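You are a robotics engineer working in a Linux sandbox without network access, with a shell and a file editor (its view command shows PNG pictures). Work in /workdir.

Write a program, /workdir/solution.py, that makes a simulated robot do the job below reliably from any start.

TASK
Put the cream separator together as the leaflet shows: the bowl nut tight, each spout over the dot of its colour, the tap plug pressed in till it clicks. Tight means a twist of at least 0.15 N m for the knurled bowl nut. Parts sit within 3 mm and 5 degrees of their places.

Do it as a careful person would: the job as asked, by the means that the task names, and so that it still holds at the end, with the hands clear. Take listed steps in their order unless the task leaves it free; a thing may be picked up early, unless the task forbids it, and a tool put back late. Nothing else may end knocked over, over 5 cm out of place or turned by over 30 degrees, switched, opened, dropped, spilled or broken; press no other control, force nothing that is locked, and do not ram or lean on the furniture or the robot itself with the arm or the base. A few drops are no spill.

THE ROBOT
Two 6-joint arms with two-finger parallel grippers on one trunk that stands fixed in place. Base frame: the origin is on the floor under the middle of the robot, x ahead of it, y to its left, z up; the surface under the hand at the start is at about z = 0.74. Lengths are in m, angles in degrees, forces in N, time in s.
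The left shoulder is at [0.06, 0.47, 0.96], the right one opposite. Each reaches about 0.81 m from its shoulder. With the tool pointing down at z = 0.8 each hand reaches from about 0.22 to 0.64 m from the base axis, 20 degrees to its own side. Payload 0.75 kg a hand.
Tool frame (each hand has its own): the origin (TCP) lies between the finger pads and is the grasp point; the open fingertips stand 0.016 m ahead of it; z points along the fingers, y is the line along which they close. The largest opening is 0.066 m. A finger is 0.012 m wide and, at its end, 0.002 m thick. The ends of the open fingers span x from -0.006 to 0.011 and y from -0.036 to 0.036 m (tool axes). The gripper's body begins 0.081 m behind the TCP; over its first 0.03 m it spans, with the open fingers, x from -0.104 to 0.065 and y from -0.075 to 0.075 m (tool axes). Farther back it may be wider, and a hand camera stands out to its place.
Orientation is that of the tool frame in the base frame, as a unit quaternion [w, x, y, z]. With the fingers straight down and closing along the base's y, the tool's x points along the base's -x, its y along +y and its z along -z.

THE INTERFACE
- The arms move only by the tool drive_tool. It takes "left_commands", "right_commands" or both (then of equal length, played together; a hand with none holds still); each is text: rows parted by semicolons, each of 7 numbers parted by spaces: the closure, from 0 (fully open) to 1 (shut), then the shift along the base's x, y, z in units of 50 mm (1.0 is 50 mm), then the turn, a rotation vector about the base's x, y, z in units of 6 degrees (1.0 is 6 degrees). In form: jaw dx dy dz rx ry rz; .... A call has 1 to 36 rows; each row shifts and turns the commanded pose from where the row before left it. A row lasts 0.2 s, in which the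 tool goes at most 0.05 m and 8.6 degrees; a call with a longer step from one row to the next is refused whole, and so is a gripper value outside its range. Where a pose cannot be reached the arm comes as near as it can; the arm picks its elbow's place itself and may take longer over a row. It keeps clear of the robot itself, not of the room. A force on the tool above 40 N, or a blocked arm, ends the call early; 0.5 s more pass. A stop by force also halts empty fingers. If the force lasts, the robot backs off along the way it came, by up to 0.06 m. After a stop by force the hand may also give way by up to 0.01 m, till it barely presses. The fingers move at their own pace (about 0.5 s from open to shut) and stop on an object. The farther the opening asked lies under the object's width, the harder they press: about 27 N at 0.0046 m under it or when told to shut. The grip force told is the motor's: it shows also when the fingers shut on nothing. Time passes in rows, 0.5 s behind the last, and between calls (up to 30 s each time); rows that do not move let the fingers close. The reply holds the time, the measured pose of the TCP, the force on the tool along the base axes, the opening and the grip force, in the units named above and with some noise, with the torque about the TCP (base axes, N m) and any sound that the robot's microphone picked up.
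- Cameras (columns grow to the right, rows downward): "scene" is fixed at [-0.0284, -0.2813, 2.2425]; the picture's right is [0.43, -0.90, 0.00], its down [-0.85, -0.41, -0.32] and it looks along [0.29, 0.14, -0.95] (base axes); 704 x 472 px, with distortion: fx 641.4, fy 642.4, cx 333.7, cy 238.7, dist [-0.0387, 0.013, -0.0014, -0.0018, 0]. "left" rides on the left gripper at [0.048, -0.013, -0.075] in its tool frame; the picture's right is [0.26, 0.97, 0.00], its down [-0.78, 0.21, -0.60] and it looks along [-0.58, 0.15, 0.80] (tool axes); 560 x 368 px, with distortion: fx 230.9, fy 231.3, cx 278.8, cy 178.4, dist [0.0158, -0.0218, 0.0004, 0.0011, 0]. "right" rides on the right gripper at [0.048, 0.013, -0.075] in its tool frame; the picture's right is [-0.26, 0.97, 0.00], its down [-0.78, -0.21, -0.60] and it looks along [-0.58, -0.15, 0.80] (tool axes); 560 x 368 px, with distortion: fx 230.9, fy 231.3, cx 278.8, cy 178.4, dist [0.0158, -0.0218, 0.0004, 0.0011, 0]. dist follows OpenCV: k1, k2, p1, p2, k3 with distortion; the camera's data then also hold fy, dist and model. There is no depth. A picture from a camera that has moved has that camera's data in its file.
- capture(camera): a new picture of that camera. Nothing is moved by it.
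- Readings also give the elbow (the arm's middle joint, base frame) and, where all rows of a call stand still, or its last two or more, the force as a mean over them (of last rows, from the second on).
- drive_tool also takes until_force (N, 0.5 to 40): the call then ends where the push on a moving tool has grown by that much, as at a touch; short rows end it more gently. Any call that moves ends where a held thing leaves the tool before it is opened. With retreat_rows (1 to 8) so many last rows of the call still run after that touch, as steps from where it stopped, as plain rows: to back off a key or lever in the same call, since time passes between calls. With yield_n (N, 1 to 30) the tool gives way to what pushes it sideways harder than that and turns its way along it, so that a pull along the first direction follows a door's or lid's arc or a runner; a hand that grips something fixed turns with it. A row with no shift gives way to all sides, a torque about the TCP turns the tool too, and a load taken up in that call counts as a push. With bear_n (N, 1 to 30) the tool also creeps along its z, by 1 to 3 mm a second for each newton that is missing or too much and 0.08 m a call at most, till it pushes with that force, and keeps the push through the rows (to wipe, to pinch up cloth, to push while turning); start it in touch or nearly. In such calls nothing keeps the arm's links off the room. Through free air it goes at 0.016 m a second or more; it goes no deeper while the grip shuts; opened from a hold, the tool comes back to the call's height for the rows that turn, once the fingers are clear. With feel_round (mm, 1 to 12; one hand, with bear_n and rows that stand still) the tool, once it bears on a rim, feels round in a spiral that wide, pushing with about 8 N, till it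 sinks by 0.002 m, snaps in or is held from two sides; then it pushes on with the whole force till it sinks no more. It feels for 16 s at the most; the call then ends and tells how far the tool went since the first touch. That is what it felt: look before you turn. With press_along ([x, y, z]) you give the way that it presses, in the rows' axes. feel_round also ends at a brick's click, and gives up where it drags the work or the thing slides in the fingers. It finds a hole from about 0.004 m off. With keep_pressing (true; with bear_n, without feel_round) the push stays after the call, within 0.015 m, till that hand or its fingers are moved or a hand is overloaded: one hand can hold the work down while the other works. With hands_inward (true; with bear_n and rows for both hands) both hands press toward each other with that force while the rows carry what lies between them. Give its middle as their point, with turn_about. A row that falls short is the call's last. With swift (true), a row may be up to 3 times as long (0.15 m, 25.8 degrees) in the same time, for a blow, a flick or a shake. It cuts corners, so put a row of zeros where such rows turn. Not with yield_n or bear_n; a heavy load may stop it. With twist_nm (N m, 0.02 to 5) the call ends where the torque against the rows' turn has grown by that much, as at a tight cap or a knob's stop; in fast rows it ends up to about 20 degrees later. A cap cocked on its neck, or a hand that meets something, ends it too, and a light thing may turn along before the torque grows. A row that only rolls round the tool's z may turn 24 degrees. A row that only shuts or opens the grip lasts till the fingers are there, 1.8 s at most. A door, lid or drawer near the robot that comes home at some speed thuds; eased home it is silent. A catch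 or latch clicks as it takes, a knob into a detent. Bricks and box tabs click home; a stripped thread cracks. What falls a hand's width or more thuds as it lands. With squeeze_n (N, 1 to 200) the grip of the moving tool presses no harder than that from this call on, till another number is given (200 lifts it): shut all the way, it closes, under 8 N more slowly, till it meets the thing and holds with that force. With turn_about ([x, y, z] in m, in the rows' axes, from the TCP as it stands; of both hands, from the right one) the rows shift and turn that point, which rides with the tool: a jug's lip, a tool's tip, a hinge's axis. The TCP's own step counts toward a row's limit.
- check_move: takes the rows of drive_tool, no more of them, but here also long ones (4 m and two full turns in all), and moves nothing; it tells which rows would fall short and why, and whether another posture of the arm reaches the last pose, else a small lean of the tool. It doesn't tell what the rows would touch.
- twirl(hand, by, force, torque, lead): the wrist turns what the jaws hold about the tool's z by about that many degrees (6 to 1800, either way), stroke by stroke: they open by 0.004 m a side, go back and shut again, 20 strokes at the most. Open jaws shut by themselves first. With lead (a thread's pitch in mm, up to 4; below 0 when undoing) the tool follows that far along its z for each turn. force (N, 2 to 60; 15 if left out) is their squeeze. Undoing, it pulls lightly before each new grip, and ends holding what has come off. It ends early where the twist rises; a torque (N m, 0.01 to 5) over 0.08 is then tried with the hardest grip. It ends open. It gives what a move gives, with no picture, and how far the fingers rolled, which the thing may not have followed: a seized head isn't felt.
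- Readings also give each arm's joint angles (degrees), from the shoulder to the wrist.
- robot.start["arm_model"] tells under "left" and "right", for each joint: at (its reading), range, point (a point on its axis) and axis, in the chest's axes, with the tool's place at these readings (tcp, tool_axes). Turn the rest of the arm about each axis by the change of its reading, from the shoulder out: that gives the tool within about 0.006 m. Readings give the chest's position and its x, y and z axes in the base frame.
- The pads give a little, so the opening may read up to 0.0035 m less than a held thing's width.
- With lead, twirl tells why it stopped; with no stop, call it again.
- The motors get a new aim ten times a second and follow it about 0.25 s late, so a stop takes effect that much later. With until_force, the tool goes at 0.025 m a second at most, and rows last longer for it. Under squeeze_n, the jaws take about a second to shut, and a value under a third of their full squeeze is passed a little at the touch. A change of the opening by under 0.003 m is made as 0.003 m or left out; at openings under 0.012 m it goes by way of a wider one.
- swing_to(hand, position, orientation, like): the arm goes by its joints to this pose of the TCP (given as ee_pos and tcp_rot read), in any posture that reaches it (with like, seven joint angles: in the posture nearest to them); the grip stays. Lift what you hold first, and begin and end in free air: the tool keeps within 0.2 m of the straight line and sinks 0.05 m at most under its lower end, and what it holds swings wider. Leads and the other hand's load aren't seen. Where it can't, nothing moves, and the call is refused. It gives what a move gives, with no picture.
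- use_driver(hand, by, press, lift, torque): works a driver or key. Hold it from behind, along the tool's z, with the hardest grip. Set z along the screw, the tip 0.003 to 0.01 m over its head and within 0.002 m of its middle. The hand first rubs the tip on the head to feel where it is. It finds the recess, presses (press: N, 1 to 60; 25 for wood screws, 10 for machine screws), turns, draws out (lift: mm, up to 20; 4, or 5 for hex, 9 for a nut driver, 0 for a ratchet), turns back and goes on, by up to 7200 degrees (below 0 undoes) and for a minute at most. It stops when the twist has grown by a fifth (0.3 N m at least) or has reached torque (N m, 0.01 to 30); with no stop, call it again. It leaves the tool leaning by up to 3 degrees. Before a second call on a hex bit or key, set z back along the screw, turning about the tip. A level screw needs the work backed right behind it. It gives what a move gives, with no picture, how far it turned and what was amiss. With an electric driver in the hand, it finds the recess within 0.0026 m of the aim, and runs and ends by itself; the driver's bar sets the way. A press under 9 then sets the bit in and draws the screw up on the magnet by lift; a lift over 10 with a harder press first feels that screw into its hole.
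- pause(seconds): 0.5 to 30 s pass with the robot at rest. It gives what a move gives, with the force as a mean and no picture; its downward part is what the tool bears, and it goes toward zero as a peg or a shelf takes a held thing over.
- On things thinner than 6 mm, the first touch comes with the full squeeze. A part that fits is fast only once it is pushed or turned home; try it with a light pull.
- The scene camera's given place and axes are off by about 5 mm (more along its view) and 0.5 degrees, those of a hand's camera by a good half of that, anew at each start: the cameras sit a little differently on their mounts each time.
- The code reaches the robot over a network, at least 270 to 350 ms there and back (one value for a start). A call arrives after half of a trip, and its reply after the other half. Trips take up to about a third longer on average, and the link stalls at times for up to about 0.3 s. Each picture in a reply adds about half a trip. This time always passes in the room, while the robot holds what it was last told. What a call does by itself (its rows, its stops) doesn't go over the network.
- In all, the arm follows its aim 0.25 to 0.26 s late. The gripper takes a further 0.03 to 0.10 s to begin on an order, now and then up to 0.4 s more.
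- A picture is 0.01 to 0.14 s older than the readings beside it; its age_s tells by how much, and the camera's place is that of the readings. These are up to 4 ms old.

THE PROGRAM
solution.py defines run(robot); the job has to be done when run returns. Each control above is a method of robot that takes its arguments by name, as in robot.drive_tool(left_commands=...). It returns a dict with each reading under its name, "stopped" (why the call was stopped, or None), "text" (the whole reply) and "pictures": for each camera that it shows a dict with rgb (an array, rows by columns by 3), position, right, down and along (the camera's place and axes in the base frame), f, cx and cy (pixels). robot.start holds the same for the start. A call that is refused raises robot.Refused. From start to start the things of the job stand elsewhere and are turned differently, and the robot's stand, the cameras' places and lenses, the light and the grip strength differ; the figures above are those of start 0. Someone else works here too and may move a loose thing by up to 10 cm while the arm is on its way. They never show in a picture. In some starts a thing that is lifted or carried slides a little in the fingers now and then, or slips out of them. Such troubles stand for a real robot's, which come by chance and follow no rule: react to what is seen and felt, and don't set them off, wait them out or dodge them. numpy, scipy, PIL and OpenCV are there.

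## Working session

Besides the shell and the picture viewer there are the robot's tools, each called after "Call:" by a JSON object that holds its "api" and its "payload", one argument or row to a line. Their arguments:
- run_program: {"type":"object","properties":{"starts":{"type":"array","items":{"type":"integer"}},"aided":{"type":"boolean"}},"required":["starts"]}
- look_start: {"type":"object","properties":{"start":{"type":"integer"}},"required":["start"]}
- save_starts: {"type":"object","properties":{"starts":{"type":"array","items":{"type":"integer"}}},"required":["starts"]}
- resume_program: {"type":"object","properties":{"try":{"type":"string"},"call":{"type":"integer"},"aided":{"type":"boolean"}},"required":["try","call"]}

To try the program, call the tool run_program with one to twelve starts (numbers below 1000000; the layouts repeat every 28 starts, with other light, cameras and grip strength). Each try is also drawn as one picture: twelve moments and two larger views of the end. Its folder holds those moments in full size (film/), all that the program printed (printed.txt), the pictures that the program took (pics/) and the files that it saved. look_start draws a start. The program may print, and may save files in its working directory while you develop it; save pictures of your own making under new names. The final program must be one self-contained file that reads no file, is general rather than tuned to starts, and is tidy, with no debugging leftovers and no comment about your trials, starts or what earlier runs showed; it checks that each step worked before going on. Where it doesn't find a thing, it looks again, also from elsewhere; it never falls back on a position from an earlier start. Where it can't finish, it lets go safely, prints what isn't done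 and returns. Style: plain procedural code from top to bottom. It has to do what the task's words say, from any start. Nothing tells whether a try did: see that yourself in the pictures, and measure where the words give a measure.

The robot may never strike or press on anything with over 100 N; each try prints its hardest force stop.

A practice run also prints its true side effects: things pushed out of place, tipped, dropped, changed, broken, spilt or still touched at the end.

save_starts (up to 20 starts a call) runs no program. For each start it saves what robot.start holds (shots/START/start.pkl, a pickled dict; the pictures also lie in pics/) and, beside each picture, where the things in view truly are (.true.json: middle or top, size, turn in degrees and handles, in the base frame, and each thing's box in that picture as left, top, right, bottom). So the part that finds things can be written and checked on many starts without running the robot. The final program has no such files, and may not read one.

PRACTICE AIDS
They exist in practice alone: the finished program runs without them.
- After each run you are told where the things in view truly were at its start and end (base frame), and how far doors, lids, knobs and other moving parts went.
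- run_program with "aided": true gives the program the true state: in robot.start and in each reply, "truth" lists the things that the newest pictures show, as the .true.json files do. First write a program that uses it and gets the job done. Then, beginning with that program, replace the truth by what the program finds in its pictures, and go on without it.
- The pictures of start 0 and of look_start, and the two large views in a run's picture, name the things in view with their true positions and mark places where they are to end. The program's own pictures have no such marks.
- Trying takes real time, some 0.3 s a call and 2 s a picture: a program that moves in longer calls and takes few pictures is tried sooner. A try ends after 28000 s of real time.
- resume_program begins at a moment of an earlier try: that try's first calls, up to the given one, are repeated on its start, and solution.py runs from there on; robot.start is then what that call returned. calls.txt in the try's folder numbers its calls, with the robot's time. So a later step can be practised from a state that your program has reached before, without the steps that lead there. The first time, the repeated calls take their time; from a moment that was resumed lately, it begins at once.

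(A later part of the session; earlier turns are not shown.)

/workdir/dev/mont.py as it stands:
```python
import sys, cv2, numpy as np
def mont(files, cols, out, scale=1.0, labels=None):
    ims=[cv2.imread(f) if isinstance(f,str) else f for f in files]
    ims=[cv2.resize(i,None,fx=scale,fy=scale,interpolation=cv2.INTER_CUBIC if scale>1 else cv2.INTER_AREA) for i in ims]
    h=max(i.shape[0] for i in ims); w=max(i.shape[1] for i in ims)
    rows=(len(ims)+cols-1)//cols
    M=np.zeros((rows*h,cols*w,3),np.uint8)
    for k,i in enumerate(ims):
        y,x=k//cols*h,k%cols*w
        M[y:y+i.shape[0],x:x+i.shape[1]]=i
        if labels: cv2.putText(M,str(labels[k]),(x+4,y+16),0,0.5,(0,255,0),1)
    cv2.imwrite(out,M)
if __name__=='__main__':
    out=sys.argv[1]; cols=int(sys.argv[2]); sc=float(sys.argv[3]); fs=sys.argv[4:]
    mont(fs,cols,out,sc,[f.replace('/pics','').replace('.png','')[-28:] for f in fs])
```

```bash
cd /workdir; grep -l "tap\|separator\|leaflet" shots/*/pics/*.true.json | head -40; python3 - <<'E'
import json,glob
seen={}
for f in sorted(glob.glob('shots/*/pics/*.true.json')):
    for t in json.load(open(f))['things']:
        if t['name'] not in seen or 'tap' in t['name']:
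            seen[t['name']]=t; print(f,t)
E
python3 - <<'E'
import pickle,numpy as np,cv2
d=pickle.load(open('/workdir/shots/0/start.pkl','rb'))
p=d['pictures']['scene']
K=np.array([[p['f'],0,p['cx']],[0,p['fy'],p['cy']],[0,0,1]])
R=np.array([p['right'],p['down'],p['along']]).T
for uv in [(197,95),(345,150),(318,300),(310,287)]:
    n=cv2.undistortPoints(np.array([[uv]],float),K,p['dist'])[0,0]
    r=R@np.r_[n,1]; print(p['position']+r*(0.74-p['position'][2])/r[2])
E
```

```text
shots/11/pics/000_left.true.json
shots/11/pics/000_right.true.json
shots/11/pics/000_scene.true.json
shots/20/pics/000_left.true.json
shots/20/pics/000_right.true.json
shots/20/pics/000_scene.true.json
shots/0/pics/000_left.true.json {'name': 'bowl base', 'centre': [0.517, 0.075, 0.783], 'size': [0.07, 0.07, 0.087], 'yaw': -105.0, 'tilt': 0, 'foot_top_z': [0.74, 0.827], 'box': [185, 124, 214, 158]}
shots/0/pics/000_left.true.json {'name': 'sealing ring', 'centre': [0.278, 0.307, 0.76], 'size': [0.07, 0.07, 0.005], 'yaw': -91.0, 'tilt': 0, 'foot_top_z': [0.758, 0.763], 'box': [330, 38, 372, 84]}
shots/0/pics/000_left.true.json {'name': 'cone disc', 'centre': [0.276, 0.217, 0.772], 'size': [0.06, 0.06, 0.024], 'yaw': -91.0, 'tilt': 0, 'foot_top_z': [0.759, 0.784], 'box': [286, 18, 321, 61]}
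shots/0/pics/000_left.true.json {'name': 'brass top disc', 'centre': [0.361, 0.035, 0.777], 'size': [0.06, 0.06, 0.034], 'yaw': -91.0, 'tilt': 0, 'foot_top_z': [0.759, 0.794], 'box': [166, 33, 201, 73]}
shots/0/pics/000_left.true.json {'name': 'bowl hood', 'centre': [0.523, 0.25, 0.773], 'size': [0.07, 0.07, 0.066], 'yaw': -43.0, 'tilt': 0, 'foot_top_z': [0.74, 0.806], 'box': [258, 150, 289, 185]}
shots/0/pics/000_left.true.json {'name': 'skim milk spout', 'centre': [0.311, -0.238, 0.769], 'size': [0.168, 0.104, 0.058], 'yaw': 91.0, 'tilt': 0, 'foot_top_z': [0.74, 0.798], 'box': [-21, -58, 64, 25]}
shots/0/pics/000_left.true.json {'name': 'cream spout', 'centre': [0.275, -0.442, 0.761], 'size': [0.168, 0.104, 0.042], 'yaw': -58.0, 'tilt': 0, 'foot_top_z': [0.74, 0.782]}
shots/0/pics/000_left.true.json {'name': 'float chamber', 'centre': [0.469, -0.316, 0.763], 'size': [0.104, 0.104, 0.046], 'yaw': -115.0, 'tilt': 0, 'foot_top_z': [0.74, 0.786], 'box': [-43, 12, 19, 89]}
shots/0/pics/000_left.true.json {'name': 'milk float', 'centre': [0.295, 0.411, 0.753], 'size': [0.05, 0.05, 0.026], 'yaw': 21.0, 'tilt': 0, 'foot_top_z': [0.74, 0.766], 'box': [379, 76, 408, 105]}
shots/0/pics/000_left.true.json {'name': 'milk tank', 'centre': [0.479, -0.492, 0.78], 'size': [0.16, 0.16, 0.08], 'yaw': -174.0, 'tilt': 0, 'foot_top_z': [0.74, 0.82]}
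shots/0/pics/000_left.true.json {'name': 'knurled bowl nut', 'centre': [0.579, 0.353, 0.746], 'size': [0.029, 0.029, 0.013], 'yaw': 136.0, 'tilt': 0, 'foot_top_z': [0.74, 0.753], 'box': [299, 188, 311, 201]}
shots/11/pics/000_left.true.json {'name': 'tap plug', 'centre': [0.324, -0.106, 0.754], 'size': [0.024, 0.024, 0.082], 'yaw': 145.0, 'tilt': 93, 'foot_top_z': [0.738, 0.77]}
shots/11/pics/000_right.true.json {'name': 'tap plug', 'centre': [0.324, -0.106, 0.754], 'size': [0.024, 0.024, 0.082], 'yaw': 145.0, 'tilt': 93, 'foot_top_z': [0.738, 0.77], 'box': [235, 40, 290, 91]}
shots/11/pics/000_scene.true.json {'name': 'tap plug', 'centre': [0.324, -0.106, 0.754], 'size': [0.024, 0.024, 0.082], 'yaw': 145.0, 'tilt': 93, 'foot_top_z': [0.738, 0.77], 'box': [330, 265, 342, 288]}
shots/20/pics/000_left.true.json {'name': 'tap stand', 'centre': [0.31, 0.0, 0.75], 'size': [0.048, 0.048, 0.02], 'yaw': -90.0, 'tilt': 0, 'foot_top_z': [0.74, 0.76], 'box': [19, -58, 62, -19]}
shots/20/pics/000_right.true.json {'name': 'tap stand', 'centre': [0.31, 0.0, 0.75], 'size': [0.048, 0.048, 0.02], 'yaw': -90.0, 'tilt': 0, 'foot_top_z': [0.74, 0.76], 'box': [282, -20, 324, 32]}
shots/20/pics/000_scene.true.json {'name': 'tap stand', 'centre': [0.31, 0.0, 0.75], 'size': [0.048, 0.048, 0.02], 'yaw': -90.0, 'tilt': 0, 'foot_top_z': [0.74, 0.76], 'box': [303, 276, 320, 290]}
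[0.64212296 0.44771756 0.74      ]
[0.66599325 0.01954689 0.74      ]
[ 0.27793054 -0.09243919  0.74      ]
[ 0.2983987  -0.06090466  0.74      ]
```

```bash
cd /workdir; cat > dev/base.py <<'E'
import numpy as np, cv2, pickle, os, time
from scipy.spatial.transform import Rotation as Rot
np.set_printoptions(precision=4, suppress=True, linewidth=200)
DOWN = np.diag([-1.0, 1.0, -1.0])
G = {}
def q2R(q): return Rot.from_quat([q[1], q[2], q[3], q[0]]).as_matrix()
def R2q(R):
    x, y, z, w = Rot.from_matrix(R).as_quat(); return [float(w), float(x), float(y), float(z)]
def rz(a): return Rot.from_euler('z', a, degrees=True).as_matrix()
def ry(a): return Rot.from_euler('y', a, degrees=True).as_matrix()
def rx(a): return Rot.from_euler('x', a, degrees=True).as_matrix()
def init(robot):
    G['robot'] = robot; G['last'] = robot.start; G['log'] = []
    G['cmd'] = {h: [np.array(robot.start[h + '_ee_pos']), q2R(robot.start[h + '_tcp_rot']), 0.0] for h in ('left', 'right')}
def pose(h, r=None):
    r = r or G['last']; return np.array(r[h + '_ee_pos']), q2R(r[h + '_tcp_rot'])
def rows_to(h, p, R=None, jaw=None, step=0.04, ang=7.0, hold=0):
    c = G['cmd'][h]
    R = c[1] if R is None else R; jaw = c[2] if jaw is None else jaw
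    dp = np.array(p) - c[0]; rv = np.degrees(Rot.from_matrix(R @ c[1].T).as_rotvec())
    n = int(max(1, np.ceil(np.linalg.norm(dp) / step), np.ceil(np.linalg.norm(rv) / ang)))
    rows = [[jaw, *(dp / n / 0.05), *(rv / n / 6)]] * n + [[jaw, 0, 0, 0, 0, 0, 0]] * hold
    G['cmd'][h] = [np.array(p, float), R, jaw]
    return rows
def txt(rows): return '; '.join(' '.join('%.5f' % v for v in r) for r in rows)
def move(h, p, R=None, jaw=None, step=0.04, ang=7.0, hold=0, **kw):
    rows = rows_to(h, p, R, jaw, step, ang, hold)
    for i in range(0, len(rows), 36):
        r = G['robot'].drive_tool(**{h + '_commands': txt(rows[i:i + 36])}, **kw)
        G['last'] = r
    return r
def show(h, tag=''):
    r = G['last']; p, R = pose(h); c = G['cmd'][h]
    print(tag, h, 't', r['time'], 'p', p, 'err', (p - c[0]) * 1000, 'rot', np.degrees(Rot.from_matrix(R @ c[1].T).as_rotvec()).round(2), 'F', r[h + '_contact_force'], 'T', r[h + '_wrist_torque'], 'w', r[h + '_gripper_width'], r[h + '_grip_force'], 'J', r[h + '_joint angles'], r['stopped'])
def snap(cam, tag=''):
    r = G['robot'].capture(camera=cam)
    G['log'].append((tag, cam, r))
    return r
def save():
    pickle.dump(G['log'], open('log.pkl', 'wb'))
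E
cat > dev/e1.py <<'E'
def run(robot):
    init(robot)
    print(os.getcwd(), os.listdir('.'))
    r = move('left', [0.40, 0.25, 1.05], DOWN, hold=2); print(r['text']); print(r.keys(), r['pictures'].keys())
    show('left')
    r = snap('left'); print(r['text']); print(r.keys())
    # camera looking at the leaflet
    for (x, y, z) in [(0.50,0.25,0.95),(0.57, 0.36, 0.96), (0.58, 0.25, 0.96), (0.59, 0.13, 0.96), (0.55, 0.13, 0.88), (0.54, 0.25, 0.88), (0.53, 0.36, 0.88)]:
        move('left', [x, y, z], ry(-20) @ DOWN, hold=2); show('left')
        snap('left')
    move('left', [0.40, 0.25, 1.05], DOWN, hold=2)
    for (x, y, z) in [(0.30,-0.07,0.93),(0.24,-0.07,0.86)]:
        move('right', [x, y, z], DOWN, hold=2); show('right')
        snap('right')
    save()
E
cat dev/base.py dev/e1.py > solution.py
```

```text
(no output)
```

Call:
{"api": "run_program", "payload": {
  "starts": [0],
  "aided": true
}}

```text
start 0: the program ran to its end; ended at 28 s after 21 calls; force stops 0; side effects: none; picture: runs/004_start0/film.png
truly, at the start (base frame, m): bowl base middle [0.517, 0.075, 0.783], turned -105.0 degrees; sealing ring middle [0.278, 0.307, 0.76], turned -91.0 degrees; cone disc middle [0.276, 0.217, 0.772], turned -91.0 degrees; cone disc middle [0.273, 0.127, 0.772], turned -91.0 degrees; cone disc middle [0.271, 0.037, 0.772], turned -91.0 degrees; cone disc middle [0.368, 0.305, 0.772], turned -91.0 degrees; cone disc middle [0.366, 0.215, 0.772], turned -91.0 degrees; cone disc middle [0.363, 0.125, 0.772], turned -91.0 degrees; brass top disc middle [0.361, 0.035, 0.777], turned -91.0 degrees; bowl hood middle [0.523, 0.25, 0.773], turned -43.0 degrees; skim milk spout middle [0.311, -0.238, 0.769], turned 91.0 degrees;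 cream spout middle [0.275, -0.442, 0.761], turned -58.0 degrees; float chamber middle [0.469, -0.316, 0.763], turned -115.0 degrees; milk float middle [0.295, 0.411, 0.753], turned 21.0 degrees; milk tank middle [0.479, -0.492, 0.78], turned -174.0 degrees; knurled bowl nut middle [0.579, 0.353, 0.746], turned 136.0 degrees
truly, at the end (base frame, m): bowl base middle [0.517, 0.075, 0.783], turned -105.0 degrees; sealing ring middle [0.278, 0.307, 0.76], turned -91.0 degrees; cone disc middle [0.276, 0.217, 0.772], turned -91.0 degrees; cone disc middle [0.273, 0.127, 0.772], turned -91.0 degrees; cone disc middle [0.271, 0.037, 0.772], turned -91.0 degrees; cone disc middle [0.368, 0.305, 0.772], turned -91.0 degrees; cone disc middle [0.366, 0.215, 0.772], turned -91.0 degrees; cone disc middle [0.363, 0.125, 0.772], turned -91.0 degrees; brass top disc middle [0.361, 0.035, 0.777], turned -91.0 degrees; bowl hood middle [0.523, 0.25, 0.773], turned -43.0 degrees; skim milk spout middle [0.311, -0.238, 0.769], turned 91.0 degrees; cream spout middle [0.275, -0.442, 0.761], turned -58.0 degrees; float chamber middle [0.469, -0.316, 0.763], turned -115.0 degrees; milk float middle [0.295, 0.411, 0.753], turned 21.0 degrees; milk tank middle [0.479, -0.492, 0.78], turned -174.0 degrees; knurled bowl nut middle [0.579, 0.353, 0.746], turned 136.0 degrees
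 [[1.0, 0.0, 0.0], [0.0, 1.0, 0.0], [0.0, 0.0, 1.0]]
dict_keys(['stopped', 'text', 'time', 'left_ee_pos', 'left_tcp_rot', 'left_contact_force', 'left_mean force', 'left_wrist_torque', 'left_gripper_width', 'left_grip_force', 'left_joint angles', 'left_elbow', 'right_ee_pos', 'right_tcp_rot', 'right_contact_force', 'right_mean force', 'right_wrist_torque', 'right_gripper_width', 'right_grip_force', 'right_joint angles', 'right_elbow', "left joints allow a turn about the tool's z of", 'chest position', 'chest axes', 'truth', 'pictures']) dict_keys([])
 left t 1.9 p [0.3974 0.2509 1.0563] err [-2.6  0.9  6.3] rot [-0.46 -0.69  0.11] F [0.4, -1.5, 4.9] T [0.25, 0.18, 0.01] w 0.066 0.0 J [33.0, 7.7, 0.0, 80.9, 0.0, 90.5, 33.0] None
taken
dict_keys(['stopped', 'text', 'taken', 'truth', 'pictures'])
 left t 4.7 p [0.495  0.2495 0.956 ] err [-5.  -0.5  6. ] rot [-0.6  -0.15 -0.57] F [1.8, -2.0, 5.2] T [0.13, 0.32, 0.03] w 0.066 0.1 J [30.8, 15.9, 0.0, 91.3, -11.5, 55.5, 35.3] None
 left t 7.3 p [0.5616 0.3584 0.9631] err [-8.4 -1.6  3.1] rot [-0.43  0.08 -0.19] F [-14.9, 2.6, -2.7] T [0.0, -0.3, -0.02] w 0.066 0.0 J [14.2, 19.4, 0.0, 84.5, -5.2, 56.8, 16.2] None
 left t 9.8 p [0.5771 0.2541 0.9597] err [-2.9  4.1 -0.3] rot [-0.34  0.19 -0.06] F [-16.4, 8.3, -2.6] T [-0.21, -0.16, -0.07] w 0.066 0.0 J [25.5, 29.9, 0.0, 68.3, -8.9, 64.0, 28.0] None
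 left t 12.4 p [0.5883 0.1333 0.9573] err [-1.7  3.3 -2.7] rot [-0.07  0.19 -0.25] F [-20.4, 16.3, -5.0] T [-0.23, -0.16, -0.11] w 0.066 0.0 J [36.1, 52.7, 0.0, 27.5, -11.4, 83.6, 35.5] None
 left t 14.9 p [0.5451 0.1359 0.8575] err [ -4.9   5.9 -22.5] rot [ 1.28  1.92 -0.01] F [19.4, -15.0, -2.6] T [0.17, 0.28, 0.07] w 0.066 0.1 J [38.7, 44.8, 0.0, 61.3, -13.9, 61.0, 43.8] None
 left t 17.5 p [0.5341 0.2507 0.8599] err [ -5.9   0.7 -20.1] rot [ 0.62  1.7  -0.24] F [13.8, -8.8, -3.2] T [0.21, 0.19, 0.07] w 0.066 0.1 J [28.3, 30.1, 0.0, 87.7, -12.5, 47.0, 35.3] None
 left t 20.0 p [0.5249 0.3587 0.8675] err [ -5.1  -1.3 -12.5] rot [ 0.13  1.81 -0.09] F [13.9, -5.0, -3.0] T [0.2, 0.29, 0.02] w 0.066 0.0 J [15.5, 21.3, 0.0, 101.1, -7.4, 40.3, 20.2] None
 right t 25.2 p [ 0.3007 -0.0702  0.9217] err [ 0.7 -0.2 -8.3] rot [-1.38  0.8  -0.11] F [10.1, 15.4, -0.1] T [-0.22, 0.16, 0.02] w 0.066 0.0 J [58.9, 25.7, 0.0, 80.3, 0.0, 75.5, 59.0] None
 right t 27.6 p [ 0.2405 -0.0739  0.8561] err [ 0.5 -3.9 -3.9] rot [-1.15  0.46 -0.11] F [7.1, 14.6, -3.2] T [-0.28, 0.2, 0.0] w 0.066 0.0 J [65.6, 25.0, 0.0, 95.3, -0.1, 61.1, 65.7] None
```

```bash
cd /workdir; ls -R runs/004_start0; cat runs/004_start0/printed.txt | head -40; cat runs/004_start0/calls.txt | cut -c1-200; python3 dev/mont.py tmp/m.png 3 1.1 runs/004_start0/pics/0{0,1,2}[0-9]_{left,right}.png 2>/dev/null || python3 dev/mont.py tmp/m.png 3 1.1 $(ls runs/004_start0/pics/*.png | grep -v 000_)
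```

```text
runs/004_start0:
calls.txt
film
film.png
log.pkl
pics
printed.txt
solution.py

runs/004_start0/film:
00_0s.png
01_5s.png
02_5s.png
03_10s.png
04_10s.png
05_15s.png
06_15s.png
07_20s.png
08_20s.png
09_26s.png
10_26s.png
11_28s.png

runs/004_start0/pics:
000_left.json
000_left.png
000_right.json
000_right.png
000_scene.json
000_scene.png
002_left.json
002_left.png
004_left.json
004_left.png
007_left.json
007_left.png
009_left.json
009_left.png
012_left.json
012_left.png
014_left.json
014_left.png
017_left.json
017_left.png
019_left.json
019_left.png
023_right.json
023_right.png
026_right.json
026_right.png
/workdir/runs/004_start0 ['.link', 'solution.py', 'printed.txt', 'pics']
time: 1.9
left_ee_pos: [0.3974, 0.2509, 1.0563]
left_tcp_rot: [0.006, -0.001, 1.0, -0.004]
left_contact_force: [0.4, -1.5, 4.9]
left_mean force: [1.07, -1.26, 5.14]
left_wrist_torque: [0.25, 0.18, 0.01]
left_gripper_width: 0.066
left_grip_force: 0.0
left_joint angles: [33.0, 7.7, 0.0, 80.9, 0.0, 90.5, 33.0]
left_elbow: [0.1429, 0.4161, 1.2489]
right_ee_pos: [0.3478, -0.0643, 1.0064]
right_tcp_rot: [-0.004, 0.0, 1.0, -0.006]
right_contact_force: [-3.8, -4.6, -3.3]
right_mean force: [-3.78, -5.49, -2.98]
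right_wrist_torque: [0.24, -0.13, 0.0]
right_gripper_width: 0.066
right_grip_force: 0.1
right_joint angles: [54.7, 29.9, 0.0, 57.1, 0.0, 94.0, 54.6]
right_elbow: [0.1761, -0.3063, 1.1898]
left joints allow a turn about the tool's z of: [200.0, -140.0]
chest position: [0.0001, -0.0001, 0.96]
chest axes: [[1.0, 0.0, 0.0], [0.0, 1.0, 0.0], [0.0, 0.0, 1.0]]
dict_keys(['stopped', 'text', 'time', 'left_ee_pos', 'left_tcp_rot', 'left_contact_force', 'left_mean force', 'left_wrist_torque', 'left_gripper_width', 'left_grip_force', 'left_joint angles', 'left_elbow', 'right_ee_pos', 'right_tcp_rot', 'right_contact_force', 'right_mean force', 'right_wrist_torque', 'right_gripper_width', 'right_grip_force', 'right_joint angles', 'right_elbow', "left joints allow a turn about the tool's z of", 'chest position', 'chest axes', 'truth', 'pictures']) dict_keys([])
 left t 1.9 p [0.3974 0.2509 1.0563] err [-2.6  0.9  6.3] rot [-0.46 -0.69  0.11] F [0.4, -1.5, 4.9] T [0.25, 0.18, 0.01] w 0.066 0.0 J [33.0, 7.7, 0.0, 80.9, 0.0, 90.5, 33.0] None
taken
dict_keys(['stopped', 'text', 'taken', 'truth', 'pictures'])
 left t 4.7 p [0.495  0.2495 0.956 ] err [-5.  -0.5  6. ] rot [-0.6  -0.15 -0.57] F [1.8, -2.0, 5.2] T [0.13, 0.32, 0.03] w 0.066 0.1 J [30.8, 15.9, 0.0, 91.3, -11.5, 55.5, 35.3] None
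 left t 7.3 p [0.5616 0.3584 0.9631] err [-8.4 -1.6  3.1] rot [-0.43  0.08 -0.19] F [-14.9, 2.6, -2.7] T [0.0, -0.3, -0.02] w 0.066 0.0 J [14.2, 19.4, 0.0, 84.5, -5.2, 56.8, 16.2] None
 left t 9.8 p [0.5771 0.2541 0.9597] err [-2.9  4.1 -0.3] rot [-0.34  0.19 -0.06] F [-16.4, 8.3, -2.6] T [-0.21, -0.16, -0.07] w 0.066 0.0 J [25.5, 29.9, 0.0, 68.3, -8.9, 64.0, 28.0] None
 left t 12.4 p [0.5883 0.1333 0.9573] err [-1.7  3.3 -2.7] rot [-0.07  0.19 -0.25] F [-20.4, 16.3, -5.0] T [-0.23, -0.16, -0.11] w 0.066 0.0 J [36.1, 52.7, 0.0, 27.5, -11.4, 83.6, 35.5] None
 left t 14.9 p [0.5451 0.1359 0.8575] err [ -4.9   5.9 -22.5] rot [ 1.28  1.92 -0.01] F [19.4, -15.0, -2.6] T [0.17, 0.28, 0.07] w 0.066 0.1 J [38.7, 44.8, 0.0, 61.3, -13.9, 61.0, 43.8] None
 left t 17.5 p [0.5341 0.2507 0.8599] err [ -5.9   0.7 -20.1] rot [ 0.62  1.7  -0.24] F [13.8, -8.8, -3.2] T [0.21, 0.19, 0.07] w 0.066 0.1 J [28.3, 30.1, 0.0, 87.7, -12.5, 47.0, 35.3] None
 left t 20.0 p [0.5249 0.3587 0.8675] err [ -5.1  -1.3 -12.5] rot [ 0.13  1.81 -0.09] F [13.9, -5.0, -3.0] T [0.2, 0.29, 0.02] w 0.066 0.0 J [15.5, 21.3, 0.0, 101.1, -7.4, 40.3, 20.2] None
 right t 25.2 p [ 0.3007 -0.0702  0.9217] err [ 0.7 -0.2 -8.3] rot [-1.38  0.8  -0.11] F [10.1, 15.4, -0.1] T [-0.22, 0.16, 0.02] w 0.066 0.0 J [58.9, 25.7, 0.0, 80.3, 0.0, 75.5, 59.0] None
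 right t 27.6 p [ 0.2405 -0.0739  0.8561] err [ 0.5 -3.9 -3.9] rot [-1.15  0.46 -0.11] F [7.1, 14.6, -3.2] T [-0.28, 0.2, 0.0] w 0.066 0.0 J [65.6, 25.0, 0.0, 95.3, -0.1, 61.1, 65.7] None
1 1.9 s drive_tool
2 2.3 s capture
3 4.7 s drive_tool
4 5.1 s capture
5 7.3 s drive_tool
6 7.8 s capture
7 9.8 s drive_tool
8 10.2 s capture
9 12.4 s drive_tool
10 12.8 s capture
11 14.9 s drive_tool
12 15.2 s capture
13 17.5 s drive_tool
14 17.9 s capture
15 20.0 s drive_tool
16 20.4 s capture
17 23.3 s drive_tool
18 25.2 s drive_tool
19 25.5 s capture
20 27.6 s drive_tool
21 28.0 s capture
```

View /workdir/tmp/m.png

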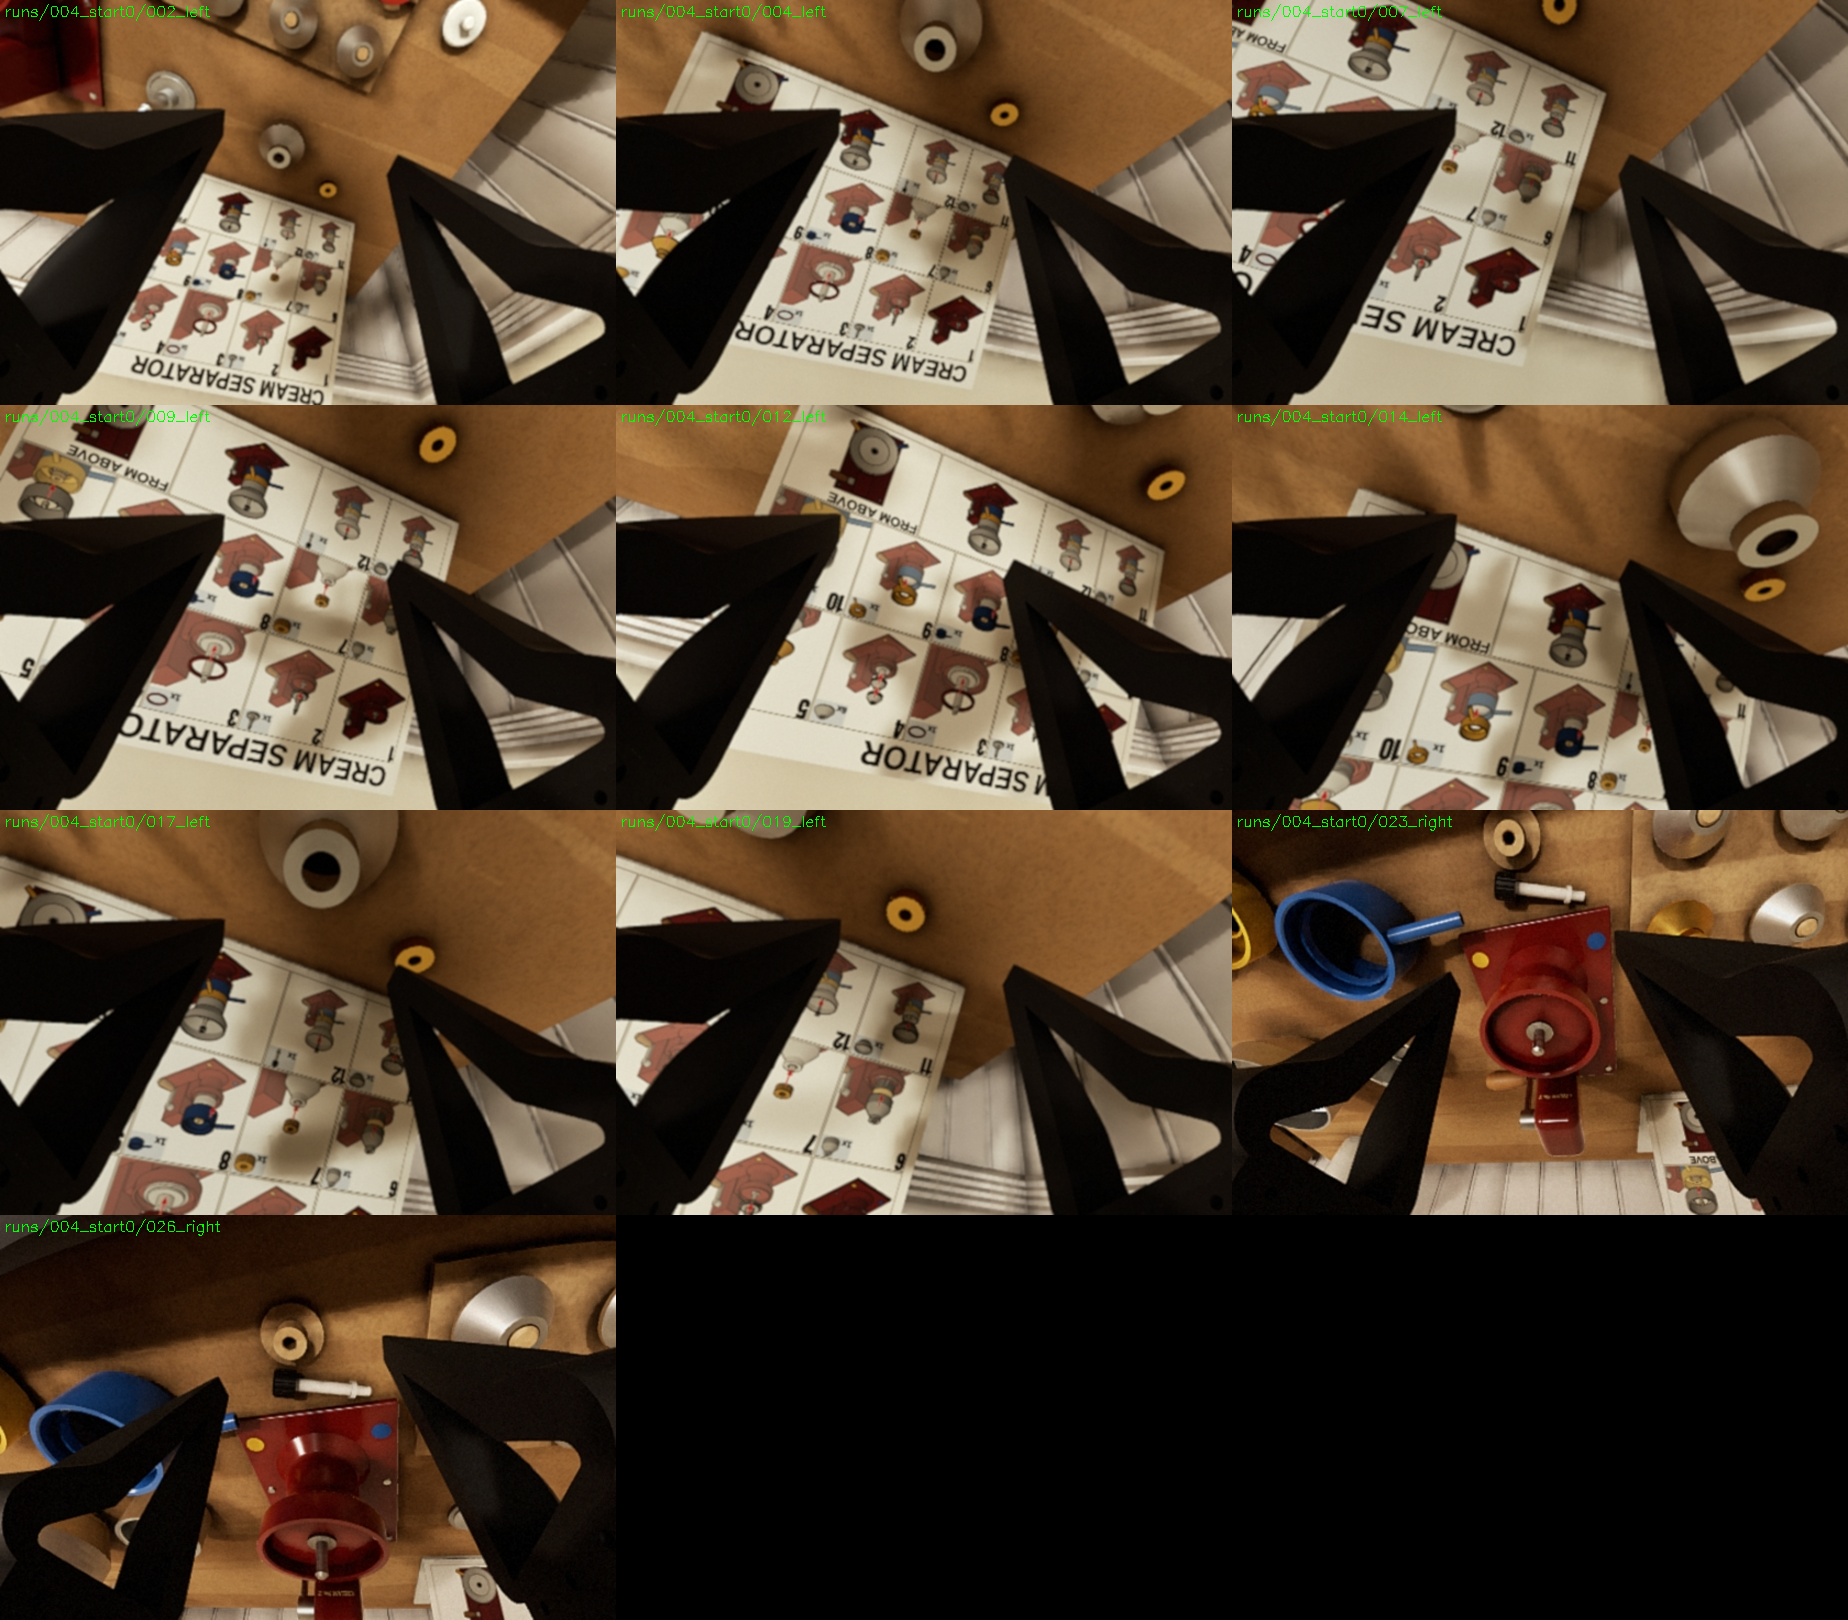

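```bash
cd /workdir; python3 - <<'E'
import cv2,sys
sys.path.insert(0,'dev')
from mont import mont
ims=[cv2.rotate(cv2.imread(f'runs/004_start0/pics/{n}_left.png'),cv2.ROTATE_180) for n in ['009','012','014','017']]
mont(ims,2,'tmp/m.png',1.8)
mont(['runs/004_start0/pics/000_left.png','runs/004_start0/pics/002_left.png','runs/004_start0/pics/000_right.png','runs/004_start0/pics/023_right.png','shots/0/pics/000_left.png','shots/0/pics/000_right.png'],2,'tmp/m2.png',1.2)
E
```

```text
(no output)
```

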